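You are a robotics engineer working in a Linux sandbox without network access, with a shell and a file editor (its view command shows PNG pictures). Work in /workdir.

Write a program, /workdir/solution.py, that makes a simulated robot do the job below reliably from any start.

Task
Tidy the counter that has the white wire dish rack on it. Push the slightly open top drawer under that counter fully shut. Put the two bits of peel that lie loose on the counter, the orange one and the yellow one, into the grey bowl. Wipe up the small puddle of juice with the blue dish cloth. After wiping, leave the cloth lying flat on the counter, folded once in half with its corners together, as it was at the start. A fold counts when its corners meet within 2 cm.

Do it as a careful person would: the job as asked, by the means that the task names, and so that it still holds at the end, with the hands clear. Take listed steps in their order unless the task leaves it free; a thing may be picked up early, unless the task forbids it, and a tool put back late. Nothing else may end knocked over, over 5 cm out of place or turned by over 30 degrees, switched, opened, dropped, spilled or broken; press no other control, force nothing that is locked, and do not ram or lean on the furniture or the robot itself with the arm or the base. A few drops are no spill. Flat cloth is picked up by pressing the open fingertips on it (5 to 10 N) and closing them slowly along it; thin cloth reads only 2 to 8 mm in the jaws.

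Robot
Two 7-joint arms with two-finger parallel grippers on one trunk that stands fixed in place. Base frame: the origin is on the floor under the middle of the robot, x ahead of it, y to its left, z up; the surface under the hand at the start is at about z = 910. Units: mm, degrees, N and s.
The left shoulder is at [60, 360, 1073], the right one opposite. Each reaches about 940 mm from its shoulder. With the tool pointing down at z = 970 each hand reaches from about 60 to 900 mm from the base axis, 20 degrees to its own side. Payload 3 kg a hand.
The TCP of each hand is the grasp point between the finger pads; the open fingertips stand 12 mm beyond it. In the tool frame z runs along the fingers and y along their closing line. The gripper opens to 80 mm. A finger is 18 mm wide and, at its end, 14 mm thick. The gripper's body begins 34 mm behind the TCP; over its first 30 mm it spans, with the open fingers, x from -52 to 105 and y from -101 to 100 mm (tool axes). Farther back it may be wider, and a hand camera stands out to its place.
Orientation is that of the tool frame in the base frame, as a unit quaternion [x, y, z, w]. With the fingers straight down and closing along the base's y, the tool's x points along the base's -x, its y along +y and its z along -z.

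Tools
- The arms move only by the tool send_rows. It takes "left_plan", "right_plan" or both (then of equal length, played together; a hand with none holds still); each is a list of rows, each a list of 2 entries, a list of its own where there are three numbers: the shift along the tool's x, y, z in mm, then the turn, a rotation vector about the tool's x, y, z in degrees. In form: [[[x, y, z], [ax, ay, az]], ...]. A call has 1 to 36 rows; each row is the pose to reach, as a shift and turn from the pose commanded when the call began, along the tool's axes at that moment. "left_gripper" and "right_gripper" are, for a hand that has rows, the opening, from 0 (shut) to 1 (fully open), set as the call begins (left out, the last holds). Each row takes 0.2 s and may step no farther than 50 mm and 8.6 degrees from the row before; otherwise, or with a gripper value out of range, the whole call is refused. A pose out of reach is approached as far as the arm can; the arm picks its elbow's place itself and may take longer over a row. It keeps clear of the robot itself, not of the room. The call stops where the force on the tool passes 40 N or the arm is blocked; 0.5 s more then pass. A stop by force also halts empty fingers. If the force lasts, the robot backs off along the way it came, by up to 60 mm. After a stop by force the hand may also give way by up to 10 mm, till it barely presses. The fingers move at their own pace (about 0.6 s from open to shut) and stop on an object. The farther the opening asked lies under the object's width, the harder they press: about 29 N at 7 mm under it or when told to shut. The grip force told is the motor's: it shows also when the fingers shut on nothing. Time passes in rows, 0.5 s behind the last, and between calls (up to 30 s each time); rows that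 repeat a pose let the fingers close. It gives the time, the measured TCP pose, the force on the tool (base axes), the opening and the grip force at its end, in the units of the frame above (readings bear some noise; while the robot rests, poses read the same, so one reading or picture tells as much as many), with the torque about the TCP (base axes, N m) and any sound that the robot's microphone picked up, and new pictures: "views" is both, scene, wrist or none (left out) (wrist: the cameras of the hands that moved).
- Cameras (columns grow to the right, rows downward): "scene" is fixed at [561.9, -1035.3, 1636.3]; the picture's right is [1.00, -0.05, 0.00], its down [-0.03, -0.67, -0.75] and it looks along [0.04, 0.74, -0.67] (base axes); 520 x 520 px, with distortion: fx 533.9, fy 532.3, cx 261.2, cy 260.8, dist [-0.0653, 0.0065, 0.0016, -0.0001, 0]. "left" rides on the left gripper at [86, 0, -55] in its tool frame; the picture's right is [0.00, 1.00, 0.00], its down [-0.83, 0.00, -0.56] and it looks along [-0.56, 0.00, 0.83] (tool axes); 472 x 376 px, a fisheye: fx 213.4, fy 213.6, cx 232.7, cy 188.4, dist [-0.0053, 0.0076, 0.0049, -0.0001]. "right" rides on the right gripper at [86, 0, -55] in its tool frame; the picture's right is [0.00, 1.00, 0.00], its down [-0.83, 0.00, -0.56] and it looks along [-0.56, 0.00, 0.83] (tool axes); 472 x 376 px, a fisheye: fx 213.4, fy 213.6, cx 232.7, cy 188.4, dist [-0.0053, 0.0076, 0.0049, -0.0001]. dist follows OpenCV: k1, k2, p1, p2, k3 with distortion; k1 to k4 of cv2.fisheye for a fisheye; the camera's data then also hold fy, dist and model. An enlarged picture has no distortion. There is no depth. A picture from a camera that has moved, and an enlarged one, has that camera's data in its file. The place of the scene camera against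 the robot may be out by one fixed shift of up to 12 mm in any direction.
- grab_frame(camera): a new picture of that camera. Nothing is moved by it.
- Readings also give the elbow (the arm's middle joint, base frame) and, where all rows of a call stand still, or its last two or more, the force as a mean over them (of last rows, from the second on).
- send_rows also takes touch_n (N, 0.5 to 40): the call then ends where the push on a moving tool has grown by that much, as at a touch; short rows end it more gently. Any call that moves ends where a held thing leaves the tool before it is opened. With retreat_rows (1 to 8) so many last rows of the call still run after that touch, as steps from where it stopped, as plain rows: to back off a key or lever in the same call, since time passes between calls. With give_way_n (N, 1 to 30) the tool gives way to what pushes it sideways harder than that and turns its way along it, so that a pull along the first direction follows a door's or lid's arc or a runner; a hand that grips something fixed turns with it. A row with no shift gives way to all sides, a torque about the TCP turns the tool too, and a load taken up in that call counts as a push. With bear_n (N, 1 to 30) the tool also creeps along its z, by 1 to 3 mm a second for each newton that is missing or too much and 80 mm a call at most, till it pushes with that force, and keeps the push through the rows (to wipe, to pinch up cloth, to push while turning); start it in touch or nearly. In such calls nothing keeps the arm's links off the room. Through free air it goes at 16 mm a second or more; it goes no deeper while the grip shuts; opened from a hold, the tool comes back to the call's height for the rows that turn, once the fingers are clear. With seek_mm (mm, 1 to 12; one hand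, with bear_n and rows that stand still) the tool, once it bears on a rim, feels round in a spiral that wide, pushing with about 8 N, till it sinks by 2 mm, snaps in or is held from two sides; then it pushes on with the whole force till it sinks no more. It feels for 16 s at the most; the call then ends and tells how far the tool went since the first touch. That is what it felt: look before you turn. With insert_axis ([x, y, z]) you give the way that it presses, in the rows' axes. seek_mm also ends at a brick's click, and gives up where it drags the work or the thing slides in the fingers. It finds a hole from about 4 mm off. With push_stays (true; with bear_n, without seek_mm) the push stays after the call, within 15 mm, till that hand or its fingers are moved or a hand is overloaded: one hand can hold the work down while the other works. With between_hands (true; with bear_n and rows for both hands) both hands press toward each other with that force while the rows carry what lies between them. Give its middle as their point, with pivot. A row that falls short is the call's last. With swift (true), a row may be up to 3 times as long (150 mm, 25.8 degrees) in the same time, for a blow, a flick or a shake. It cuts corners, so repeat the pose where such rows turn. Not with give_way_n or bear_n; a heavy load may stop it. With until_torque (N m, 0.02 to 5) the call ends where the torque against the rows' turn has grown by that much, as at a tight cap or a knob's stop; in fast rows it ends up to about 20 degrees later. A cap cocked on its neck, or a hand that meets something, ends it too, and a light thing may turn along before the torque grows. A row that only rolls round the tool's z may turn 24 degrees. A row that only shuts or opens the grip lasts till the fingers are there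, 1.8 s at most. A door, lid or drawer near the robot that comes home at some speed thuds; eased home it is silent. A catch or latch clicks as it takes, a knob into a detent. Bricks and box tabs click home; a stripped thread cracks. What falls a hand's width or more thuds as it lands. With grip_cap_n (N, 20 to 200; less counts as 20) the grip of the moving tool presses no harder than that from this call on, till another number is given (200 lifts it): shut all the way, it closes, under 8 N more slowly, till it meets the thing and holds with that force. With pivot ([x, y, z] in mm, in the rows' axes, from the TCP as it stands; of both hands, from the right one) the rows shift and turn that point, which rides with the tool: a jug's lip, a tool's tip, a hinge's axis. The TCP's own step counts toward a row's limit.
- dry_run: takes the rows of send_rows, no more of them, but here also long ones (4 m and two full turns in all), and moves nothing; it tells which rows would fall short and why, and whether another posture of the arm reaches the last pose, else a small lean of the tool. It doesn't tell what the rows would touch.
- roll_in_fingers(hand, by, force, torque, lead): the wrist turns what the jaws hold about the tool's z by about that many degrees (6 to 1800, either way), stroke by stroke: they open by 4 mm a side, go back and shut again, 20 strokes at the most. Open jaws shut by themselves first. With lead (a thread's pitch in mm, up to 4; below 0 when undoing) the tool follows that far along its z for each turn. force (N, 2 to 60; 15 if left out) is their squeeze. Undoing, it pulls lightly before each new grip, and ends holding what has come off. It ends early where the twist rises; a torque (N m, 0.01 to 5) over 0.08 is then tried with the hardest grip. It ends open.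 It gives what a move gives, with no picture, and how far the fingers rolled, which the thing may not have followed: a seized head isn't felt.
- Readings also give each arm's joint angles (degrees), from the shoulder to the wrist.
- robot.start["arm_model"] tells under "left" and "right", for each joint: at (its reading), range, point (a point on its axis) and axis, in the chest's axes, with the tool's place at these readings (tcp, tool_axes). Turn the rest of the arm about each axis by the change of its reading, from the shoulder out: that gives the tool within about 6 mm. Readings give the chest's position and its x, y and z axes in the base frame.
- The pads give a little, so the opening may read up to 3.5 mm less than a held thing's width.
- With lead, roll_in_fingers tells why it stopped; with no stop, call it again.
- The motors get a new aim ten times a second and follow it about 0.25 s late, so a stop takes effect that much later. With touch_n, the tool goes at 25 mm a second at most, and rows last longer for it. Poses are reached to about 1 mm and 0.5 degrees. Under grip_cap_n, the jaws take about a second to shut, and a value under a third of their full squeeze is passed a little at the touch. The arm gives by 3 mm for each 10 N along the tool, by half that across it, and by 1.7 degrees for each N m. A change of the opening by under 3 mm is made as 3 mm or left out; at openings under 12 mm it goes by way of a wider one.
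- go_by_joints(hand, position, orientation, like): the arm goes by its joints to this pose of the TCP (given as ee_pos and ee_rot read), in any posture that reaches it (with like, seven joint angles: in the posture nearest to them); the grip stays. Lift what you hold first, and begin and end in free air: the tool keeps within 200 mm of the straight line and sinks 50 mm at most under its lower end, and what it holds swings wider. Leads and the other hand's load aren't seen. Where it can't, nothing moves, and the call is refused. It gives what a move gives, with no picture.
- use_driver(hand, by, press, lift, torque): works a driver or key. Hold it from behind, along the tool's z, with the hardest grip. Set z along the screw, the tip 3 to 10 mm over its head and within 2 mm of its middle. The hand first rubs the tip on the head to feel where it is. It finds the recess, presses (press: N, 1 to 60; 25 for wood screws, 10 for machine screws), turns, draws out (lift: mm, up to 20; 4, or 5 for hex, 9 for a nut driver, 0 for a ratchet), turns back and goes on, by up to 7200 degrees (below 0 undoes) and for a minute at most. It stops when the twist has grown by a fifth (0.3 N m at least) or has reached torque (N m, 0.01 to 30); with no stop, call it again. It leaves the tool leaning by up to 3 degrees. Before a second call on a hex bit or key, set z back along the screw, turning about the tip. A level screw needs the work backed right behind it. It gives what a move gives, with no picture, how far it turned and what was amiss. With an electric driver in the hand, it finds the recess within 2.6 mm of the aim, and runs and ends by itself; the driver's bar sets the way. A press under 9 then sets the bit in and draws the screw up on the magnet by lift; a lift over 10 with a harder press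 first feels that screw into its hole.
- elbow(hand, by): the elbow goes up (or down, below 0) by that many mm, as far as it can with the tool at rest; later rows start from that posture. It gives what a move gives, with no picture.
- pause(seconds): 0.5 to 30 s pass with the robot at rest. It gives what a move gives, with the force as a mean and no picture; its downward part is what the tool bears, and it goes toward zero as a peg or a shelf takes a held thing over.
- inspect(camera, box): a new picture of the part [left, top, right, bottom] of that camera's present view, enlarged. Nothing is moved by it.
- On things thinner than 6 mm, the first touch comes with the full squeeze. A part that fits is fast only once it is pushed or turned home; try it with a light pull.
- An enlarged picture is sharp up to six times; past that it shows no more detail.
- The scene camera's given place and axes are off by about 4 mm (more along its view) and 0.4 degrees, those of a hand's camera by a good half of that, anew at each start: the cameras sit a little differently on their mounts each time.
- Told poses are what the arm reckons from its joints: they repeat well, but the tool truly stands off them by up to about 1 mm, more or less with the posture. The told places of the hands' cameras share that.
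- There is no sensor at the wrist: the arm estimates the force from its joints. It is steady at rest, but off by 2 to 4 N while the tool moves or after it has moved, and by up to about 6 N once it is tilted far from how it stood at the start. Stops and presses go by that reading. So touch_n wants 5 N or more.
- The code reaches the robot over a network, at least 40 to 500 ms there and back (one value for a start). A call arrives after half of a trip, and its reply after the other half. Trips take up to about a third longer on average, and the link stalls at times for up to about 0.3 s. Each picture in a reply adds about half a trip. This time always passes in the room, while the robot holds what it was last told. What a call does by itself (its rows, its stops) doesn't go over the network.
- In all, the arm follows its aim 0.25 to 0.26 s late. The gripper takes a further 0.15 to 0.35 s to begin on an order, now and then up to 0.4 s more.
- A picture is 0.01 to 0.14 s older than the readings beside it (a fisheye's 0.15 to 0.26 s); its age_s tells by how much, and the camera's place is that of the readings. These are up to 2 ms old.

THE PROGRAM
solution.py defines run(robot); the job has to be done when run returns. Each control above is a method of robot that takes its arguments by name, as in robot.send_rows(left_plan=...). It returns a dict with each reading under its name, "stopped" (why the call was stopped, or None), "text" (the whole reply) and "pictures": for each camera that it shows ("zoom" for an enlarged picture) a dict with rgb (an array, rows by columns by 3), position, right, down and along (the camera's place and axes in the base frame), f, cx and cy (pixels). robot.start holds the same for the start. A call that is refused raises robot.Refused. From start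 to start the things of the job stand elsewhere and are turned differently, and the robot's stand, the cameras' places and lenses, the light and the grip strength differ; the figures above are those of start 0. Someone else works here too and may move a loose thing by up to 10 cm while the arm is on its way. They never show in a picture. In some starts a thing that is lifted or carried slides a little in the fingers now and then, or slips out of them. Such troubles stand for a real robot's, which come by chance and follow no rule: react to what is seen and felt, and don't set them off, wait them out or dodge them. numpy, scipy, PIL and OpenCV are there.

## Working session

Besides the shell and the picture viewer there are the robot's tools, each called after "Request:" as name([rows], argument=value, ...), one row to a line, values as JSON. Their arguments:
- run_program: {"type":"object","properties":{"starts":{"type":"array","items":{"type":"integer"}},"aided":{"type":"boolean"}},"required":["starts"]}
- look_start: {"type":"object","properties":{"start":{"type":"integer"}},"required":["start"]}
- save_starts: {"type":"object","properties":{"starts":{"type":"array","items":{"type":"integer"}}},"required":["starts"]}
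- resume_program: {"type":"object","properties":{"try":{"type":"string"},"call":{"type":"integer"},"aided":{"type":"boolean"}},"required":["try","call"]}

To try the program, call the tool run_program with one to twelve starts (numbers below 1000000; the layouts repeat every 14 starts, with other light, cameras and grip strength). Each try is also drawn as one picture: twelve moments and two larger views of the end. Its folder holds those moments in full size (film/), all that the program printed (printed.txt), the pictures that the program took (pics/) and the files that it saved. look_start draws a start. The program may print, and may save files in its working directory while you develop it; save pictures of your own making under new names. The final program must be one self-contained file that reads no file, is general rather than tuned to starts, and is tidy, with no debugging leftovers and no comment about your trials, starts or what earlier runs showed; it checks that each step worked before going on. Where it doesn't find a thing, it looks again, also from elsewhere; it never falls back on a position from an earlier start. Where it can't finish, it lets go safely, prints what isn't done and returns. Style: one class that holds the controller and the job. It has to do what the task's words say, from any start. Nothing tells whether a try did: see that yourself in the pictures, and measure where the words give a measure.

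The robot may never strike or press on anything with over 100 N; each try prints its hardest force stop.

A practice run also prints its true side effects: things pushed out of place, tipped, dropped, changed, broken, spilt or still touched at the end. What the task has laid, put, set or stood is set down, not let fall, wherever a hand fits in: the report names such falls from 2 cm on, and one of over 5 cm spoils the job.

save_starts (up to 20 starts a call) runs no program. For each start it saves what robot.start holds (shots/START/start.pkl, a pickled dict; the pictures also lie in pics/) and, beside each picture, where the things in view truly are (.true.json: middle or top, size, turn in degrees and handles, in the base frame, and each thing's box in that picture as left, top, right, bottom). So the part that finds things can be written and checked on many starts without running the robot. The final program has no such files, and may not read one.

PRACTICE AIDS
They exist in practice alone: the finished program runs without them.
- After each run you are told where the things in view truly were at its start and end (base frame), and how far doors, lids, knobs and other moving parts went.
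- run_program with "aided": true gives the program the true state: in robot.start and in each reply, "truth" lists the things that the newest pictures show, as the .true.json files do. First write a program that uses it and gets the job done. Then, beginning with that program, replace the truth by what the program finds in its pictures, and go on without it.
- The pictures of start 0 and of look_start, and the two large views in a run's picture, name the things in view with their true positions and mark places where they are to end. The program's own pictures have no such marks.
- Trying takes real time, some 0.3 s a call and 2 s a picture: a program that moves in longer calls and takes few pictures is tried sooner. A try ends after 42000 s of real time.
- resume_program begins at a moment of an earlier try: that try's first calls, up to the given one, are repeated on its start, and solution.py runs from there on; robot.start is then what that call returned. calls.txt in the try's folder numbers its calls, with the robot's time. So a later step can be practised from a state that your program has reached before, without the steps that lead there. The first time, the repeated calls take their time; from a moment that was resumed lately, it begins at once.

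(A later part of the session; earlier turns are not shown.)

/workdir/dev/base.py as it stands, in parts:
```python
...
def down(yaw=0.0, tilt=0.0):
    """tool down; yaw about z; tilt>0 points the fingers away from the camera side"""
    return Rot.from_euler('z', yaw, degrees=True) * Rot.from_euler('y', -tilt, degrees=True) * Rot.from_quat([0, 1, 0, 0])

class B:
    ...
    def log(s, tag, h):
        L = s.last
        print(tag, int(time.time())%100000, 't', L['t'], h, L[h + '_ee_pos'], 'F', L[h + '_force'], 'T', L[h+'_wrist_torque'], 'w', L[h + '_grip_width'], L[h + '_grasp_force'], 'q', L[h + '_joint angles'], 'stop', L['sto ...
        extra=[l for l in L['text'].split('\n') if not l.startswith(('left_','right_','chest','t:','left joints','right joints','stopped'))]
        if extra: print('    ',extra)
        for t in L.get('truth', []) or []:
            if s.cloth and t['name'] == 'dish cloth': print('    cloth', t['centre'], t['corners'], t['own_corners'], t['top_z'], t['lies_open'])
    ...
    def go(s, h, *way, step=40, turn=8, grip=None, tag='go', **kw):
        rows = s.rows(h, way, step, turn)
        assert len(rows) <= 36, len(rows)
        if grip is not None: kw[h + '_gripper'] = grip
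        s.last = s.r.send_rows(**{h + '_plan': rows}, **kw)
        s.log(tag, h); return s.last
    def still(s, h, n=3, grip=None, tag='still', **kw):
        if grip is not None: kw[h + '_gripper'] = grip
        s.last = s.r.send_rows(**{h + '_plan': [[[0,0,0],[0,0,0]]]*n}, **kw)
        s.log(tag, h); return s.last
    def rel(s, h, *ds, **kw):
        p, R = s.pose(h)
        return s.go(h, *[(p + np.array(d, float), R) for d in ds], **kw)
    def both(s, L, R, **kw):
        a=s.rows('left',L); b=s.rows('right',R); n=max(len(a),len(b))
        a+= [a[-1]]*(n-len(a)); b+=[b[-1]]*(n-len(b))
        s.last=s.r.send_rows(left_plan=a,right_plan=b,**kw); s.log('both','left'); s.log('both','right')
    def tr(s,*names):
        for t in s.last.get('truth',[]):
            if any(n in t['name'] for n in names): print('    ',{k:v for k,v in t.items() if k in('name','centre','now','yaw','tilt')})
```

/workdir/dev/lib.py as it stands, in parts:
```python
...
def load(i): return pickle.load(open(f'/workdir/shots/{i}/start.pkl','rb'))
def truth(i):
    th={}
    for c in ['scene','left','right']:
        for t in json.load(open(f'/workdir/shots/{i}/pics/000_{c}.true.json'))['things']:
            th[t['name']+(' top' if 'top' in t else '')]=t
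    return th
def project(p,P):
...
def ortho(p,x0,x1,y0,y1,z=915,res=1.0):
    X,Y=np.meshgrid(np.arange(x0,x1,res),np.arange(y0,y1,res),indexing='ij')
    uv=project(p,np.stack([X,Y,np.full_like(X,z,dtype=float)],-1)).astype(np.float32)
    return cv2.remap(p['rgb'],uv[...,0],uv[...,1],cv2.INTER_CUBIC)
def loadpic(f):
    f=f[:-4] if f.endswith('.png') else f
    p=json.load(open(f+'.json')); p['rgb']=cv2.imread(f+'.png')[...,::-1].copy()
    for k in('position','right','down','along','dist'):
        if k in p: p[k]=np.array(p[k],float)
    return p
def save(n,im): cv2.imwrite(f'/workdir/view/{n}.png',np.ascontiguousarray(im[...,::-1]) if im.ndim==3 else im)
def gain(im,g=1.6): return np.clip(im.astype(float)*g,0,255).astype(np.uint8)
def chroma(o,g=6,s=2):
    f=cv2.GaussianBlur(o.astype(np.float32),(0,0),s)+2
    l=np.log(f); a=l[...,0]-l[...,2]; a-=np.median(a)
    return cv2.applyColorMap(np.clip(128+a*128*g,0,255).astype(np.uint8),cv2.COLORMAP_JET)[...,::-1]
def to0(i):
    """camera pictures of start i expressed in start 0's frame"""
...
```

View /workdir/view/o.png

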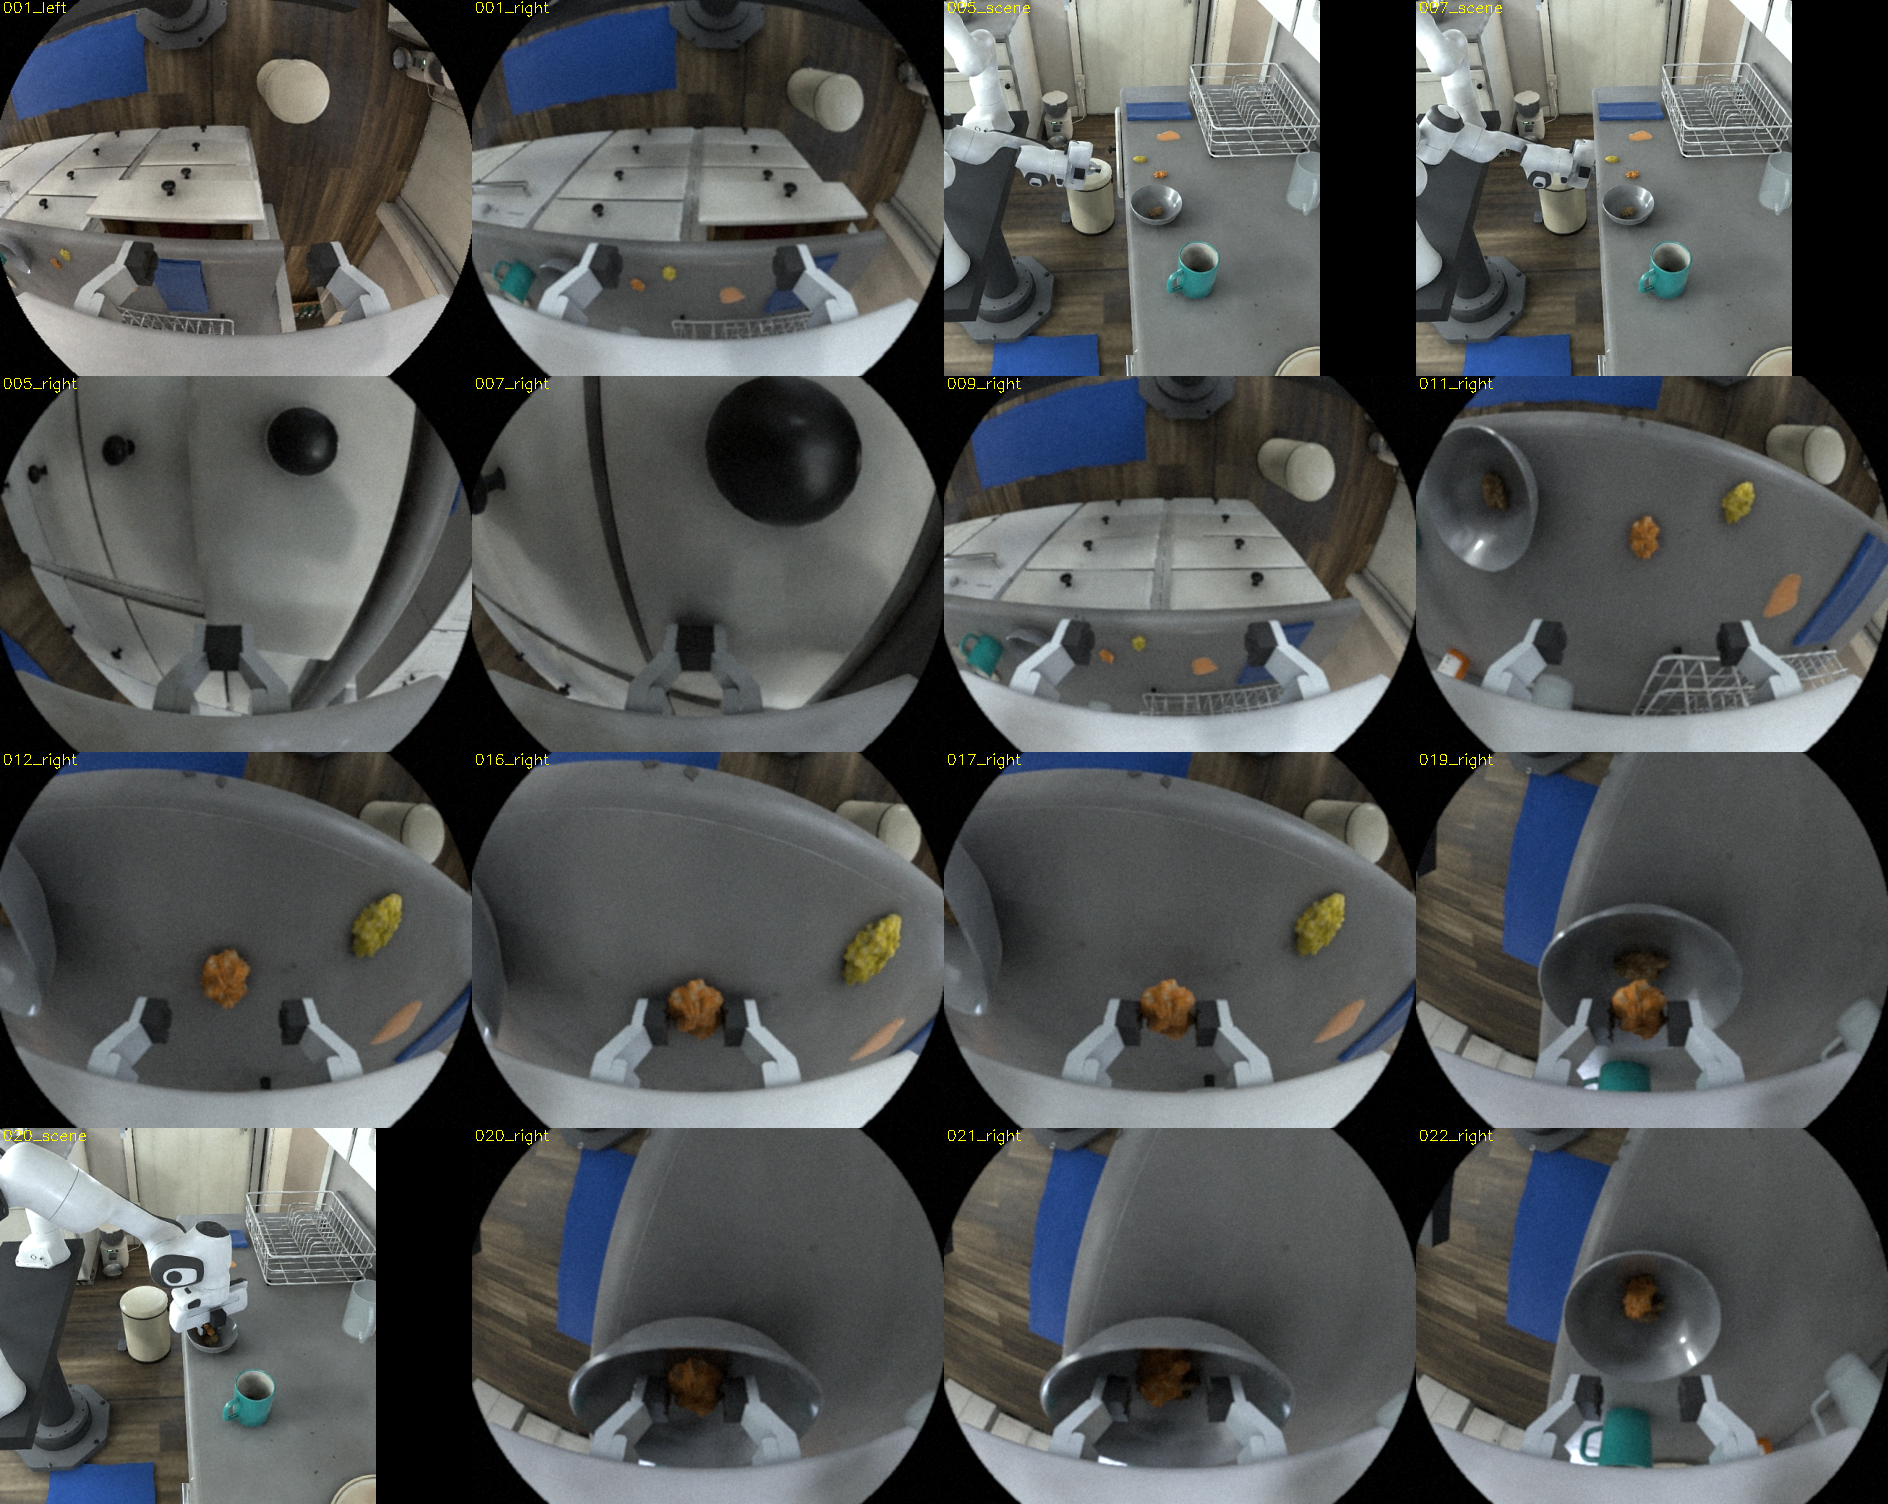

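```bash
cd /workdir; cat runs/004_start0/calls.txt | head -4; cat > dev/e3.py <<'E'
def run(robot):
    b=B(robot); h='right'
    q0=b.last['right_joint angles']
    R=down(0,75)*Rot.from_euler('z',90,degrees=True)
    try:
        b.last=robot.go_by_joints(hand=h,position=[420,40,900],orientation=R.as_quat().tolist(),like=[50,40,10,125,-125,80,-105]); b.log('joints',h); print(b.last['right_elbow'])
        b.go(h,([490,40,755],R),([528,40,755],R),views='scene'); print(b.last['right_elbow'])
        b.rel(h,[62,0,0],step=4,touch_n=15,tag='push'); b.tr('towel cabinet top')
        b.rel(h,[30,0,0],step=1.5,touch_n=12,tag='push2',views='scene'); b.tr('towel cabinet top'); print(b.last['right_elbow'])
        b.still(h,3,bear_n=20)
        b.go(h,([480,40,755],R),([420,40,900],R))
        b.last=robot.go_by_joints(hand=h,position=[450,-200,1100],orientation=[0,1,0,0],like=[10,-10,10,125,0,65,20]); b.log('joints',h)
    except robot.Refused as e: print('refused',e); return
    b.cloth=True
    b.both([([705,150,1100],down(-90)),([705,150,950],down(-90))],[([740,-300,1100],down(80))],right_gripper=1)
    b.rel('left',[0,0,-25],step=3,touch_n=5,tag='touch')
    b.still('left',3,bear_n=7,tag='bear')
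    robot.grab_frame(camera='right')
    for k in range(4):
        b.rel('left',[0,-170,0],[0,0,0],step=15,bear_n=7,views='both')
        robot.grab_frame(camera='right')
    b.rel('left',[0,0,120],views='both')
E
cat dev/base.py dev/e3.py > solution.py
```

```text
1 2.4 s send_rows
2 5.2 s send_rows
3 5.6 s dry_run
4 12.3 s send_rows
```

Request:
resume_program(try="runs/004_start0", call=2, aided=true)

```text
start 0: the program ran to its end; ended at 66 s after 20 calls; force stops 0; side effects: none; picture: runs/005_start0/film.png
truly, at the start (base frame, mm): towel cabinet top drawer middle [763.0, 126.0, 761.0], slid to 60.0 (shut 0.0, open 400.0); orange peel middle [683.0, -196.0, 922.0], turned -168.0 degrees; scrap bowl top [656.0, -346.0, 920.0], turned 24.0 degrees; lemon rind middle [630.0, -122.0, 922.0], turned 179.0 degrees; dish cloth middle [710.0, 151.0, 921.0], its own corners [[599.0, 206.0, 918.0], [599.0, 202.0, 925.0], [819.0, 200.0, 924.0], [819.0, 204.0, 918.0]], 52% lying open; sink counter top [895.0, -165.0, 915.0], turned -90.0 degrees; scrap bowl middle [656.0, -346.0, 938.0], turned 24.0 degrees; potato peel middle [656.0, -346.0, 927.0], turned 24.0 degrees; dish rack middle [990.0, 60.0, 978.0], turned -90.0 degrees; mug middle [704.0, -570.0, 963.0], turned -150.0 degrees
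truly, at the end (base frame, mm): orange peel middle [683.0, -196.0, 922.0], turned -168.0 degrees; scrap bowl top [656.0, -346.0, 920.0], turned 24.0 degrees; lemon rind middle [630.0, -122.0, 922.0], turned 179.0 degrees; dish cloth middle [710.0, 149.0, 921.0], its own corners [[599.0, 205.0, 918.0], [599.0, 201.0, 925.0], [819.0, 198.0, 924.0], [819.0, 202.0, 918.0]], 53% lying open; sink counter top [895.0, -165.0, 915.0], turned -90.0 degrees; scrap bowl middle [656.0, -346.0, 938.0], turned 24.0 degrees; potato peel middle [656.0, -346.0, 927.0], turned 24.0 degrees; mug middle [704.0, -570.0, 963.0], turned -150.0 degrees; dish rack middle [990.0, 60.0, 978.0], turned -90.0 degrees; pitcher middle [1042.0, -343.0, 980.0], turned -110.0 degrees
truly, parts that move: towel cabinet top drawer slides from 0 (shut) to 400 (open) mm: 60 at the start, -0 to 60 on the way, -0 at the end; towel cabinet second drawer slides from 0 (shut) to 400 (open) mm: 0 at the start, 0 to 0 on the way, 0 at the end; cutlery cabinet top drawer slides from 0 (shut) to 400 (open) mm: 0 at the start, 0 to 0 on the way, 0 at the end; towel cabinet third drawer slides from 0 (shut) to 400 (open) mm: 0 at the start, 0 to 0 on the way, 0 at the end; cutlery cabinet second drawer slides from 0 (shut) to 400 (open) mm: 0 at the start, 0 to 0 on the way, 0 at the end
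 got
    cloth [710.0, 150.0, 920.0] [[600.0, 96.0, 918.0], [821.0, 95.0, 918.0], [819.0, 204.0, 918.0], [599.0, 206.0, 918.0]] [[599.0, 206.0, 918.0], [600.0, 202.0, 925.0], [820.0, 199.0, 924.0], [819.0, 204.0, 918.0]] 927.0 0.52
bear 26057 t 36.5 left [705.0, 149.9, 933.5] F [-0.6, -0.5, 5.9] T [0.18, 0.19, 0.2] w 79.8 0.0 q [19.4, 30.9, -1.6, 95.6, 0.9, 53.6, -72.5] stop None
    cloth [710.0, 150.0, 920.0] [[600.0, 96.0, 919.0], [821.0, 95.0, 918.0], [819.0, 204.0, 918.0], [599.0, 206.0, 918.0]] [[599.0, 206.0, 918.0], [600.0, 202.0, 925.0], [819.0, 199.0, 924.0], [819.0, 204.0, 918.0]] 927.0 0.51
go 26196 t 42.9 left [705.4, 148.2, 933.0] F [-2.2, -3.3, 6.7] T [0.13, -0.18, -0.1] w 79.8 0.0 q [17.7, 30.9, 0.5, 95.6, -0.2, 53.4, -71.8] stop None
    cloth [710.0, 149.0, 920.0] [[601.0, 94.0, 919.0], [820.0, 92.0, 918.0], [819.0, 202.0, 918.0], [599.0, 204.0, 918.0]] [[599.0, 204.0, 918.0], [600.0, 200.0, 925.0], [819.0, 197.0, 924.0], [819.0, 202.0, 918.0]] 927.0 0.52
go 26321 t 49.6 left [705.1, 148.0, 933.1] F [-1.1, -4.3, 4.6] T [0.26, -0.28, 0.04] w 79.8 0.0 q [16.2, 30.9, 2.3, 95.7, -1.4, 53.4, -71.0] stop None
    cloth [710.0, 148.0, 920.0] [[601.0, 94.0, 919.0], [820.0, 92.0, 918.0], [819.0, 201.0, 918.0], [599.0, 204.0, 918.0]] [[599.0, 204.0, 918.0], [600.0, 200.0, 925.0], [819.0, 197.0, 924.0], [819.0, 201.0, 918.0]] 927.0 0.52
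go 26453 t 56.3 left [705.1, 147.7, 932.9] F [-0.6, -4.9, 7.5] T [0.33, -0.1, 0.15] w 79.8 0.1 q [14.8, 31.0, 4.0, 95.6, -2.4, 53.4, -70.5] stop None
    cloth [710.0, 148.0, 920.0] [[601.0, 94.0, 919.0], [820.0, 91.0, 918.0], [819.0, 201.0, 918.0], [599.0, 203.0, 918.0]] [[599.0, 203.0, 918.0], [600.0, 199.0, 925.0], [819.0, 196.0, 924.0], [819.0, 201.0, 918.0]] 927.0 0.52
go 26607 t 63.1 left [705.1, 147.8, 933.0] F [-0.7, -2.9, 6.5] T [0.15, -0.19, 0.09] w 79.8 0.0 q [13.5, 31.0, 5.4, 95.6, -3.4, 53.4, -69.9] stop None
    cloth [710.0, 148.0, 920.0] [[601.0, 94.0, 919.0], [820.0, 92.0, 918.0], [819.0, 201.0, 918.0], [599.0, 204.0, 918.0]] [[599.0, 204.0, 918.0], [600.0, 199.0, 925.0], [819.0, 196.0, 924.0], [819.0, 201.0, 918.0]] 927.0 0.52
go 26654 t 65.6 left [705.1, 149.9, 1048.1] F [-0.4, -0.3, -1.3] T [0.18, 0.05, 0.07] w 80.0 0.1 q [12.9, 24.2, 6.2, 88.6, -2.8, 67.4, -70.3] stop None
    cloth [710.0, 149.0, 921.0] [[599.0, 95.0, 918.0], [820.0, 93.0, 918.0], [819.0, 202.0, 918.0], [599.0, 205.0, 918.0]] [[599.0, 205.0, 918.0], [599.0, 201.0, 925.0], [819.0, 198.0, 924.0], [819.0, 202.0, 918.0]] 927.0 0.53
```

```bash
cd /workdir; d=runs/005_start0; grep -v cloth $d/printed.txt | cut -c1-230 | head -24; ls $d/pics | grep png | tr '\n' ' '; python3 - <<'E'
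import sys,glob; sys.path.insert(0,'/workdir/dev')
from lib import *
d='runs/005_start0/pics/'
R=[]
for c in('scene','right'):
  r=[]
  for f in sorted(glob.glob(d+f'*_{c}.png'))[-6:]:
    p=loadpic(f); o=ortho(p,620,830,-110,90,915,.7); r.append(np.vstack([gain(o,1.3),chroma(o,10,4)]))
    m=lambda x0,x1:np.log(ortho(p,x0,x1,-20,20).mean((0,1)))@[1,0,-1]
    print(f[-13:],round(m(700,760)-(m(640,665)+m(795,820))/2,4))
  R.append(np.hstack(r))
w=max(r.shape[1] for r in R)
save('o',np.vstack([np.pad(r,((0,0),(0,w-r.shape[1]),(0,0))) for r in R]))
E
```

```text
joints 25849 t 9.9 right [419.6, 40.0, 900.0] F [1.1, 1.7, 1.0] T [0.05, 0.22, -0.33] w 0.0 22.1 q [39.7, 19.3, 24.2, 138.6, -111.6, 72.0, -115.8] stop None
[174.0, -222.1, 1345.9]
go 25863 t 12.1 right [528.4, 39.9, 755.0] F [-0.3, 0.0, 1.2] T [-0.06, 0.26, -0.09] w 0.0 22.3 q [37.6, 47.1, 14.7, 118.0, -128.1, 72.8, -109.8] stop None
[274.0, -169.0, 1230.1]
push 25897 t 16.4 right [590.0, 40.5, 755.4] F [-0.7, 2.7, 2.4] T [-0.06, 0.44, -0.34] w 0.0 22.4 q [34.3, 50.3, 12.8, 109.8, -131.7, 67.2, -112.7] stop None
     {'name': 'towel cabinet top drawer', 'centre': [811.0, 126.0, 761.0], 'now': 12.2}
push2 25924 t 19.7 right [602.5, 40.2, 755.8] F [-2.0, 1.5, 0.6] T [-0.1, 0.21, -0.28] w 0.0 21.4 q [34.0, 50.9, 12.2, 108.0, -132.1, 65.9, -113.2] stop stopped in row 12 (right hand): the force on the tool changed by as much as w
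     ['heard: thud']
     {'name': 'towel cabinet top drawer', 'centre': [823.0, 126.0, 761.0], 'now': -0.0}
[295.9, -180.2, 1208.9]
still 25935 t 21.4 right [602.6, 40.2, 755.6] F [-17.2, -5.0, 10.2] T [-0.05, 0.01, -0.34] w 0.0 22.1 q [34.3, 51.2, 12.0, 107.8, -132.3, 66.4, -112.9] stop None
go 25948 t 24.0 right [427.7, 40.0, 898.7] F [-0.6, 1.4, 2.0] T [-0.07, 0.38, -0.23] w 0.0 22.1 q [39.6, 19.6, 23.2, 137.9, -112.0, 70.9, -116.0] stop None
joints 25972 t 28.4 right [449.9, -199.9, 1100.4] F [-0.5, -0.5, 0.6] T [-0.03, -0.04, -0.04] w 0.0 22.4 q [15.6, -23.4, 6.1, 138.4, 2.7, 65.0, 20.2] stop None
both 25996 t 32.6 left [704.8, 150.0, 950.7] F [-0.3, -1.6, -0.9] T [0.25, 0.06, -0.08] w 80.0 0.1 q [19.5, 29.6, -1.7, 95.0, 1.1, 55.6, -72.6] stop None
both 25996 t 32.6 right [739.9, -299.4, 1100.0] F [-1.2, 0.4, 1.1] T [-0.02, -0.14, 0.05] w 79.8 0.0 q [7.4, 23.7, -3.0, 81.8, 1.4, 74.5, -75.7] stop None
touch 26027 t 35.0 left [705.5, 149.8, 934.8] F [-2.1, 0.1, 1.2] T [0.07, -0.21, 0.11] w 79.8 0.1 q [19.4, 30.8, -1.6, 95.4, 0.9, 53.8, -72.5] stop stopped in row 8 (left hand): the force on the tool changed by as much as was aske
bear 26057 t 36.5 left [705.0, 149.9, 933.5] F [-0.6, -0.5, 5.9] T [0.18, 0.19, 0.2] w 79.8 0.0 q [19.4, 30.9, -1.6, 95.6, 0.9, 53.6, -72.5] stop None
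go 26196 t 42.9 left [705.4, 148.2, 933.0] F [-2.2, -3.3, 6.7] T [0.13, -0.18, -0.1] w 79.8 0.0 q [17.7, 30.9, 0.5, 95.6, -0.2, 53.4, -71.8] stop None
go 26321 t 49.6 left [705.1, 148.0, 933.1] F [-1.1, -4.3, 4.6] T [0.26, -0.28, 0.04] w 79.8 0.0 q [16.2, 30.9, 2.3, 95.7, -1.4, 53.4, -71.0] stop None
go 26453 t 56.3 left [705.1, 147.7, 932.9] F [-0.6, -4.9, 7.5] T [0.33, -0.1, 0.15] w 79.8 0.1 q [14.8, 31.0, 4.0, 95.6, -2.4, 53.4, -70.5] stop None
go 26607 t 63.1 left [705.1, 147.8, 933.0] F [-0.7, -2.9, 6.5] T [0.15, -0.19, 0.09] w 79.8 0.0 q [13.5, 31.0, 5.4, 95.6, -3.4, 53.4, -69.9] stop None
go 26654 t 65.6 left [705.1, 149.9, 1048.1] F [-0.4, -0.3, -1.3] T [0.18, 0.05, 0.07] w 80.0 0.1 q [12.9, 24.2, 6.2, 88.6, -2.8, 67.4, -70.3] stop None
005_scene.png 007_scene.png 016_right.png 017_left.png 017_scene.png 018_right.png 019_left.png 019_scene.png 020_right.png 021_left.png 021_scene.png 022_right.png 023_left.png 023_scene.png 024_right.png 025_left.png 025_scene.png 007_scene.png 0.3507
017_scene.png 0.0319
019_scene.png 0.0173
021_scene.png 0.0028
023_scene.png 0.0006
025_scene.png -0.0049
016_right.png 0.5967
018_right.png 0.0988
020_right.png 0.0453
022_right.png 0.0182
024_right.png 0.0043
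```

View /workdir/view/o.png

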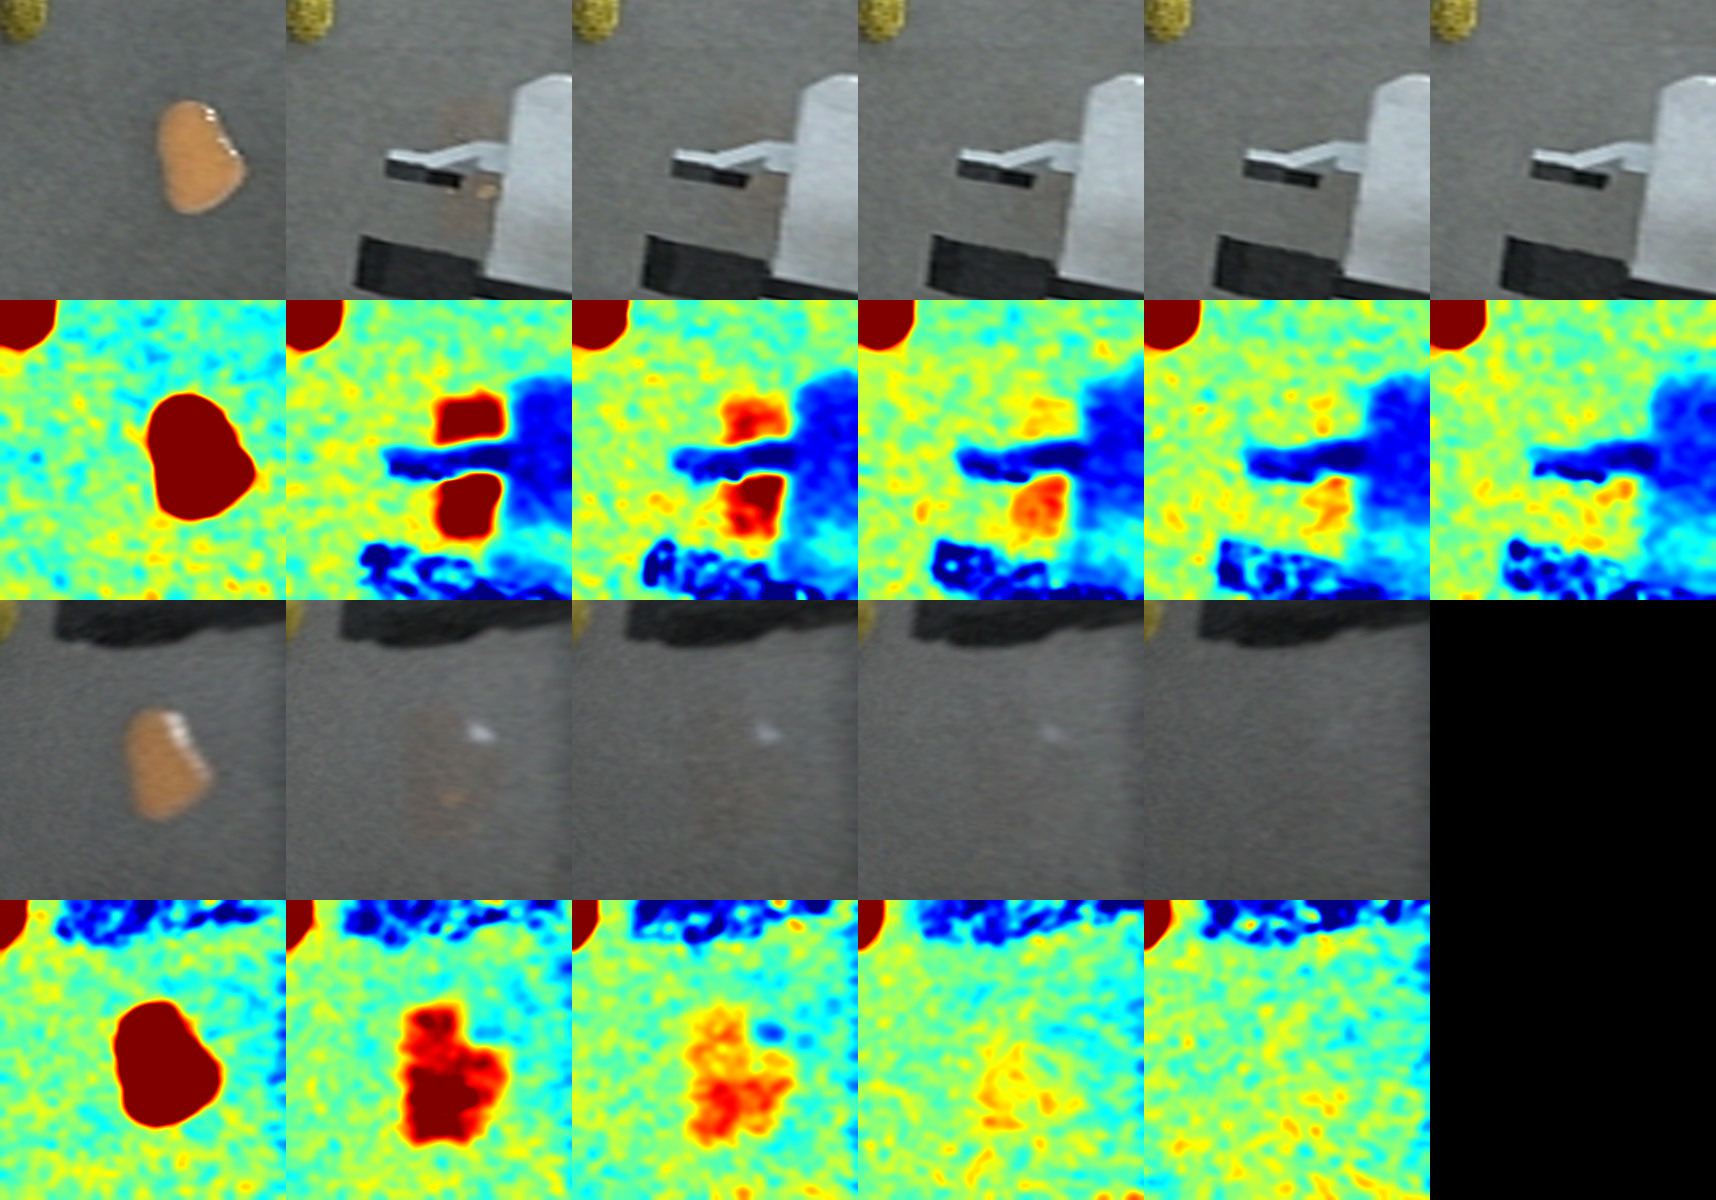

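Request:
save_starts(starts=[28,29,30,31,32,33,37,38,40,41,42,43,44,45,46,47,49,50,53,76])

```text
shots/28: start.pkl, pics/000_scene.true.json, pics/000_right.true.json, pics/000_left.true.json
shots/29: start.pkl, pics/000_scene.true.json, pics/000_right.true.json, pics/000_left.true.json
shots/30: start.pkl, pics/000_scene.true.json, pics/000_right.true.json, pics/000_left.true.json
shots/31: start.pkl, pics/000_scene.true.json, pics/000_right.true.json, pics/000_left.true.json
shots/32: start.pkl, pics/000_scene.true.json, pics/000_right.true.json, pics/000_left.true.json
shots/33: start.pkl, pics/000_scene.true.json, pics/000_right.true.json, pics/000_left.true.json
shots/37: start.pkl, pics/000_scene.true.json, pics/000_right.true.json, pics/000_left.true.json
shots/38: start.pkl, pics/000_scene.true.json, pics/000_right.true.json, pics/000_left.true.json
shots/40: start.pkl, pics/000_scene.true.json, pics/000_right.true.json, pics/000_left.true.json
shots/41: start.pkl, pics/000_scene.true.json, pics/000_right.true.json, pics/000_left.true.json
shots/42: start.pkl, pics/000_scene.true.json, pics/000_right.true.json, pics/000_left.true.json
shots/43: start.pkl, pics/000_scene.true.json, pics/000_right.true.json, pics/000_left.true.json
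shots/44: start.pkl, pics/000_scene.true.json, pics/000_right.true.json, pics/000_left.true.json
shots/45: start.pkl, pics/000_scene.true.json, pics/000_right.true.json, pics/000_left.true.json
shots/46: start.pkl, pics/000_scene.true.json, pics/000_right.true.json, pics/000_left.true.json
shots/47: start.pkl, pics/000_scene.true.json, pics/000_right.true.json, pics/000_left.true.json
shots/49: start.pkl, pics/000_scene.true.json, pics/000_right.true.json, pics/000_left.true.json
shots/50: start.pkl, pics/000_scene.true.json, pics/000_right.true.json, pics/000_left.true.json
shots/53: start.pkl, pics/000_scene.true.json, pics/000_right.true.json, pics/000_left.true.json
shots/76: start.pkl, pics/000_scene.true.json, pics/000_right.true.json, pics/000_left.true.json
```

```bash
cd /workdir; python3 - <<'E'
import sys,os; sys.path.insert(0,'/workdir/dev')
from lib import *
S={k:[] for k in('counter','puddle','orange peel','lemon rind','potato peel','cloth','noise')}
tiles=[]
for i in sorted(map(int,os.listdir('shots'))):
    P=to0(i); T=truth(i); t=T['sink counter top']; a=np.radians(-90-t['yaw']); R=np.array([[np.cos(a),-np.sin(a),0],[np.sin(a),np.cos(a),0],[0,0,1]])
    f=lambda c:R@(np.array(c)-t['top'])+[895,-165,915]
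    for c in('left','right'):
        p=P[c]
        def col(x,r=6):
            uv=project(p,x)
            if not(20<uv[0]<450 and 10<uv[1]<238): return None
            return np.median(ortho(p,x[0]-r,x[0]+r,x[1]-r,x[1]+r,x[2]).reshape(-1,3),0)+1
        g=np.median(ortho(p,610,830,-250,60,915,3).reshape(-1,3),0)+1
        S['counter'].append([np.log(g[0]/g[1]),np.log(g[1]/g[2]),g.mean()])
        for k,x in [('puddle',np.array([728,0,915.])),('cloth',np.array([680,150,925.]))]+[(k,f(T[k]['centre'])) for k in('orange peel','lemon rind','potato peel') if k in T]:
            v=col(x)
            if v is not None:
                v=np.log(v/g); S[k].append([v[0]-v[1],v[1]-v[2],v.mean()])
        o=p['rgb'].astype(np.float32).mean(2); uv=project(p,[780,-90,915.]).astype(int)
        if 20<uv[0]<450 and uv[1]<230: S['noise'].append([np.std((o-cv2.GaussianBlur(o,(0,0),2))[uv[1]-6:uv[1]+6,uv[0]-6:uv[0]+6])]*3)
for k,v in S.items():
    v=np.array(v); print(k,len(v)); print(np.percentile(v,[0,5,50,95,100],axis=0).round(2).T)
E
```

```text
counter 108
[[-1.200e-01 -3.000e-02  3.000e-02  7.000e-02  1.000e-01]
 [-8.000e-02 -2.000e-02  4.000e-02  9.000e-02  1.000e-01]
 [ 2.000e+00  5.147e+01  6.467e+01  7.900e+01  8.267e+01]]
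puddle 106
[[0.34 0.35 0.37 0.39 0.4 ]
 [0.41 0.42 0.45 0.49 0.52]
 [0.13 0.14 0.2  0.26 3.65]]
orange peel 101
[[ 0.32  0.36  0.42  0.46  0.49]
 [ 0.32  0.49  0.65  0.75  0.84]
 [-0.42 -0.27 -0.1   0.07  0.18]]
lemon rind 93
[[ 0.06  0.08  0.11  0.13  0.14]
 [ 0.59  0.71  0.83  0.95  1.  ]
 [-0.36 -0.15  0.06  0.22  0.32]]
potato peel 60
[[-0.05 -0.02  0.21  0.27  0.31]
 [-0.09 -0.07  0.38  0.48  0.52]
 [-1.02 -0.93 -0.68 -0.07  0.12]]
cloth 108
[[-0.63 -0.6  -0.44 -0.29 -0.26]
 [-0.65 -0.6  -0.54 -0.45 -0.41]
 [-0.59 -0.55 -0.36 -0.23  3.17]]
noise 88
[[0.56 0.62 1.15 2.55 5.23]
 [0.56 0.62 1.15 2.55 5.23]
 [0.56 0.62 1.15 2.55 5.23]]
```

```bash
cd /workdir; mkdir -p src; cat > src/10_head.py <<'E'
"""Tidy the counter: shut the drawer, put the peels into the bowl, wipe up the juice.

The hands' cameras first find the counter's front edge. From then on all places are in the
counter frame (u, v, h), in mm: u runs from that edge into the counter, v along the edge and
h up from the counter's top. Angles are in degrees.
"""
import itertools
from types import SimpleNamespace

import cv2
import numpy as np
from scipy import ndimage
from scipy.spatial.transform import Rotation

HANDS = ("left", "right")
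PEELS = ("orange peel", "yellow peel")
UP = np.array([0.0, 0.0, 1.0])
FINGERS_DOWN = Rotation.from_quat([0, 1, 0, 0])

# The gripper, in the tool frame.
FULL_OPENING = 80.0
FINGERTIP = 12.0
CAMERA_REACH = 86.0

# The room and its things.
NOMINAL_TOP = 910.0
COUNTER_DEPTH = 480.0
CUPBOARD_U, CUPBOARD_H = 285.0, 450.0
TALL_THING = 135.0
FLAT_THING = 14.0
BOWL_RADIUS, BOWL_HEIGHT = 63.5, 46.0
KNOB_STANDS_OUT = 21.0

# The map of the counter's top: its corner, its size and the side of a cell.
MAP_CORNER, MAP_SIZE, MAP_CELL = np.array([0.0, -900.0]), np.array([540.0, 1800.0]), 3.0


class CounterTidier:
    """The controller of both arms, and the job."""

    def __init__(self, robot):
        self.robot = robot
        self.state = robot.start
        self.origin = np.array([0.0, 0.0, NOMINAL_TOP])
        self.frame = Rotation.identity()
        self.top_felt = False
        self.working = None
        self.views = []
        self.things = {}

E
cat > src/30_pictures.py <<'E'
    # ------------------------------------------------------------------ pictures

    def camera(self, view):
        """Place of a view's camera and its axes (rows: right, down, along)."""
        pic = view.pic
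        axes = self.frame.inv().apply(np.array([pic["right"], pic["down"], pic["along"]], float))
        return self.from_base(pic["position"]), axes

    def project(self, view, points):
        """Pixels at which a hand's fisheye camera sees these points."""
        pic = view.pic
        place, axes = self.camera(view)
        local = (np.asarray(points, float) - place) @ axes.T
        spread = np.hypot(local[..., 0], local[..., 1]) + 1e-9
        angle = np.arctan2(spread, local[..., 2])
        scale = angle * np.polyval([*pic["dist"][::-1], 1.0], angle ** 2) / spread
        return local[..., :2] * scale[..., None] * [pic["f"], pic["fy"]] + [pic["cx"], pic["cy"]]

    def ray(self, view, pixel):
        """Origin and direction of the line of sight through a pixel."""
        pic = view.pic
        lens = np.array([[pic["f"], 0, pic["cx"]], [0, pic["fy"], pic["cy"]], [0, 0, 1.0]])
        flat = cv2.fisheye.undistortPoints(np.array([[pixel]], float), lens, np.array(pic["dist"], float))
        place, axes = self.camera(view)
        direction = np.append(flat.ravel(), 1.0) @ axes
        return place, direction / np.linalg.norm(direction)

    @staticmethod
    def meet(rays):
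        """The point nearest to all rays, and by how much the worst of them misses it."""
        across = [np.eye(3) - np.outer(direction, direction) for _, direction in rays]
        point = np.linalg.lstsq(sum(across), sum(a @ o for a, (o, _) in zip(across, rays)), rcond=None)[0]
        return point, max(np.linalg.norm(a @ (point - o)) for a, (o, _) in zip(across, rays))

    @staticmethod
    def disc(radius):
        size = 2 * int(round(radius)) + 1
        return cv2.getStructuringElement(cv2.MORPH_ELLIPSE, (size, size))

    def grow(self, mask, radius):
        """A mask widened by so many cells, or narrowed if the radius is below 0."""
        change = cv2.dilate if radius > 0 else cv2.erode
        return change(mask.astype(np.uint8), self.disc(abs(radius))) > 0

    def unhidden(self, view, hand, holding):
        """The pixels that show the room rather than the lens's surround or the gripper."""
        pic = view.pic
        height, width = pic["rgb"].shape[:2]
        tcp, rot = self.pose(hand)
        mask = np.zeros((height, width), np.uint8)
        cv2.circle(mask, (round(pic["cx"]), round(pic["cy"])), width // 2 - 10, 1, -1)

        def pixels(points):
            return self.project(view, tcp + rot.apply(np.array(points, float))).round().astype(np.int32)

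        lip = pixels([[25, y, -34] for y in np.linspace(-130, 130, 41)])
        cv2.fillPoly(mask, [np.vstack([[[0, lip[0, 1]]], lip, [[width, lip[-1, 1]], [width, height], [0, height]]])], 0)
        gap = self.opening(hand) / 2
        pad, root = [(gap, 12), (gap + 15, 12), (gap, -10), (gap + 15, -10)], [(gap + 2, -34), (gap + 29, -34)]
        parts = [[[x, side * y, z] for x in (-10, 10) for y, z in outline]
                 for side in (-1, 1) for outline in (pad, pad[2:] + root)]
        if holding:
            parts.append(list(itertools.product((-27, 27), (-gap - 4, gap + 4), (-2, 16))))
        for part in parts:
            cv2.fillConvexPoly(mask, cv2.convexHull(pixels(part)), 0)
        return self.grow(mask, -4)

    def add_view(self, hand, holding=False):
        """Turn the hand's newest picture into layers that do not depend on light and colour cast.

        The layers are the logarithms of red over green, of green over blue and of the brightness,
        the strength of edges against the grain, and whether the pixel shows the room.
        """
        view = SimpleNamespace(pic=self.state["pictures"][hand])
        shown = self.unhidden(view, hand, holding)
        logs = np.log(cv2.GaussianBlur(view.pic["rgb"].astype(np.float32), (0, 0), 0.8) + 2)
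        tint = logs[..., :2] - logs[..., 1:]
        for tolerance in (0.3, 0.15, 0.1):
            tint = tint - np.median(tint[shown & (np.abs(tint.sum(2)) < tolerance)], axis=0)
        light = logs.mean(2)
        smooth = cv2.GaussianBlur(light, (0, 0), 0.8)
        edge = np.hypot(*np.gradient(smooth))
        edge /= max(0.022, 4.5 * np.percentile(edge[shown], 25))
        view.layers = np.dstack([tint, light, edge]).astype(np.float32)
        view.shown = shown.astype(np.uint8)
        self.views.append(view)
        return view

    def top_down(self, view, corner, size, cell, height=0.0):
        """A view's layers as seen from straight above, for things at the given height."""
        u, v = np.meshgrid(*(np.arange(c, c + s, cell) for c, s in zip(corner, size)), indexing="ij")
        pixels = self.project(view, np.dstack([u, v, np.full_like(u, height)])).astype(np.float32)
        red, yellow, light, edge = cv2.split(cv2.remap(view.layers, pixels, None, cv2.INTER_LINEAR))
        shown = cv2.remap(view.shown, pixels, None, cv2.INTER_NEAREST) > 0
        place, _ = self.camera(view)
        shown &= np.hypot(u - place[0], v - place[1]) < 2.6 * (place[2] - height)
        return SimpleNamespace(places=np.dstack([u, v]), red=red, yellow=yellow, warm=red + yellow,
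                               light=light, edge=edge, shown=shown, cell=cell)

    def around(self, view, centre, radius, cell, height=0.0):
        return self.top_down(view, np.asarray(centre[:2], float) - radius, (2 * radius, 2 * radius), cell, height)

    @staticmethod
    def plain(top):
        """The cells of a top-down map that are smooth and grey."""
        return top.shown & (top.edge < 1) & (np.abs(top.warm) < 0.2) & (np.abs(top.red) < 0.15)

    # ------------------------------------------------------------------ finding the counter

    def counter_outline(self, view):
        """Points and inward normals of the outline of the grey top that the peels and juice lie on."""
        top = self.top_down(view, self.camera(view)[0][:2] - 800, (1600, 1600), 4.0)
        labels, count = ndimage.label(self.grow(self.grow(self.plain(top), -2), 2))
        areas = np.bincount(labels.ravel())
        best, most = None, 20
        for label in np.flatnonzero(areas[1:] * top.cell ** 2 > 30000) + 1:
            region = ndimage.binary_fill_holes(labels == label)
            litter = np.count_nonzero(region & top.shown & (top.warm > 0.6))
            if litter > most:
                best, most = region, litter
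        if best is None:
            return np.zeros((0, 2)), np.zeros((0, 2))
        outline = best & ~self.grow(best, -1) & self.grow(top.shown, -4)
        normals = np.dstack(np.gradient(cv2.GaussianBlur(best.astype(np.float32), (0, 0), 3)))[outline]
        return top.places[outline], normals / (np.linalg.norm(normals, axis=1, keepdims=True) + 1e-9)

    def fit_front_edge(self):
        """Set the counter frame on the longest straight piece of the outline that faces the robot."""
        points, normals = map(np.vstack, zip(*(self.counter_outline(view) for view in self.views)))
        best = np.zeros(len(points), bool)
        for angle in np.radians(np.arange(-110, 110, 1.0)):
            inward = np.array([np.cos(angle), np.sin(angle)])
            depth = points @ inward
            facing = (normals @ inward > 0.9) & (depth > 200)
            if facing.any():
                votes = np.convolve(np.bincount((depth[facing] / 4).astype(int)), np.ones(3), "same")
                on_line = facing & (np.abs(depth - 4 * votes.argmax() - 2) < 7)
                if on_line.sum() > best.sum():
                    best = on_line
        if best.sum() < 80:
            return False
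        along = cv2.fitLine(points[best].astype(np.float32), cv2.DIST_HUBER, 2, 0.01, 0.01).ravel()
        inward = np.array([along[1], -along[0]], float)
        inward *= np.sign(inward @ along[2:])
        self.origin[:2] = inward * (inward @ along[2:])
        self.frame = Rotation.from_euler("z", np.arctan2(inward[1], inward[0]))
        return True

E
cat > src/20_frame.py <<'E'
    # ------------------------------------------------------------------ readings

    def to_base(self, point):
        return self.origin + self.frame.apply(np.array(point, float))

    def from_base(self, point):
        return self.frame.inv().apply(np.array(point, float) - self.origin)

    def pose(self, hand):
        rot = self.frame.inv() * Rotation.from_quat(self.state[f"{hand}_ee_rot"])
        return self.from_base(self.state[f"{hand}_ee_pos"]), rot

    def opening(self, hand):
        return self.state[f"{hand}_grip_width"]

E
cat > dev/t_edge.py <<'E'
import sys,os,time,glob; sys.path.insert(0,'/workdir/dev')
from lib import *
from types import SimpleNamespace
ns={}; exec(''.join(open(f).read() for f in sorted(glob.glob('/workdir/src/*.py'))),ns); C=ns['CounterTidier']
def make(i):
    s=load(i); c=C(SimpleNamespace(start=s))
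    for h in('left','right'): c.add_view(h)
    return c
if __name__=='__main__':
  ims=[]
  for i in sorted(map(int,os.listdir('/workdir/shots'))):
    t0=time.time(); c=make(i); n=[len(c.counter_outline(v)[0]) for v in c.views]
    if i in(0,6,7,9,2,20):
        for v in c.views:
            im=gain(v.pic['rgb']); L=v.layers; pl=(L[...,3]<1)&(np.abs(L[...,0]+L[...,1])<.2)&(np.abs(L[...,0])<.15)
            im[...,1]=np.where(pl&(v.shown>0),np.minimum(im[...,1].astype(int)+60,255),im[...,1]); im[...,0]=np.where(v.shown==0,np.minimum(im[...,0].astype(int)+70,255),im[...,0]); ims.append(im)
    ok=c.fit_front_edge(); t=truth(i)['sink counter top']
    print(i,ok,n,'yaw err %.1f'%(c.frame.as_euler('xyz',degrees=True)[2]-(t['yaw']+90)),'edge err %.0f'%(317-c.from_base(t['top'])[0]),'%.2fs'%(time.time()-t0))
  save('o',np.vstack([np.hstack(ims[k:k+4]) for k in(0,4,8)]))
E
python3 dev/t_edge.py | paste - - 
```

```text
0 True [374, 1245] yaw err -0.4 edge err 7 0.78s	1 True [380, 902] yaw err -0.8 edge err 16 0.55s
2 True [346, 1264] yaw err -0.3 edge err 2 0.44s	3 True [347, 859] yaw err 0.4 edge err 0 0.40s
4 True [262, 914] yaw err 0.3 edge err 20 0.60s	5 True [346, 919] yaw err -0.2 edge err 2 0.46s
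6 False [128, 469] yaw err 45.0 edge err -199 0.91s	7 True [393, 402] yaw err -1.1 edge err 0 0.51s
8 True [489, 1241] yaw err -1.4 edge err 13 0.39s	9 True [492, 895] yaw err -0.7 edge err 8 0.43s
10 True [362, 888] yaw err -1.0 edge err 11 0.29s	11 True [384, 899] yaw err -1.3 edge err 21 0.58s
12 True [516, 902] yaw err -1.0 edge err 20 0.40s	13 True [254, 877] yaw err -1.1 edge err 17 0.32s
14 True [438, 1023] yaw err -0.3 edge err 6 0.56s	15 True [368, 920] yaw err -1.6 edge err 12 0.62s
16 True [351, 1017] yaw err -1.0 edge err 18 0.55s	17 True [463, 813] yaw err -0.0 edge err -2 0.55s
18 True [429, 925] yaw err -0.3 edge err -0 0.50s	19 True [456, 889] yaw err 0.4 edge err 0 0.55s
20 True [169, 454] yaw err 3.0 edge err 10 0.74s	21 True [484, 700] yaw err -0.6 edge err -4 0.62s
22 True [309, 457] yaw err -0.0 edge err -1 0.58s	23 True [442, 1064] yaw err -0.2 edge err 2 0.59s
24 True [539, 844] yaw err -0.7 edge err 5 0.55s	25 True [485, 884] yaw err -1.4 edge err 21 0.57s
26 True [365, 1106] yaw err -0.0 edge err -1 0.54s	27 True [283, 473] yaw err -6.2 edge err -3 0.64s
28 True [369, 857] yaw err -0.2 edge err 2 0.54s	29 True [476, 825] yaw err 0.2 edge err 3 0.59s
30 True [567, 850] yaw err -0.5 edge err 3 0.49s	31 True [295, 1022] yaw err -0.6 edge err 3 0.38s
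32 True [318, 1023] yaw err 0.3 edge err 19 0.42s	33 True [307, 921] yaw err -0.5 edge err 4 0.55s
34 False [214, 409] yaw err 45.0 edge err -199 0.61s	35 True [383, 616] yaw err -2.9 edge err 4 0.63s
36 True [312, 447] yaw err -0.2 edge err 4 0.55s	37 True [429, 906] yaw err -0.1 edge err 2 0.36s
38 True [479, 954] yaw err -1.2 edge err 4 0.55s	39 True [451, 1004] yaw err -0.2 edge err 1 0.48s
40 True [345, 1006] yaw err 0.2 edge err 3 0.60s	41 True [364, 1068] yaw err 0.1 edge err 2 0.55s
42 True [373, 951] yaw err -0.9 edge err 6 0.58s	43 True [336, 959] yaw err 0.3 edge err -4 0.63s
44 True [486, 846] yaw err -0.3 edge err 5 0.34s	45 True [519, 955] yaw err 0.3 edge err -1 0.31s
46 True [370, 950] yaw err -2.0 edge err 13 0.37s	47 True [319, 913] yaw err 1.2 edge err -2 0.27s
48 False [132, 407] yaw err 45.0 edge err -199 0.66s	49 True [403, 687] yaw err 0.2 edge err -3 0.58s
50 True [425, 889] yaw err -0.9 edge err 5 0.62s	53 True [370, 1184] yaw err 0.1 edge err 0 0.51s
62 False [0, 442] yaw err 45.0 edge err -199 0.65s	76 True [139, 475] yaw err 3.7 edge err 9 0.62s
```

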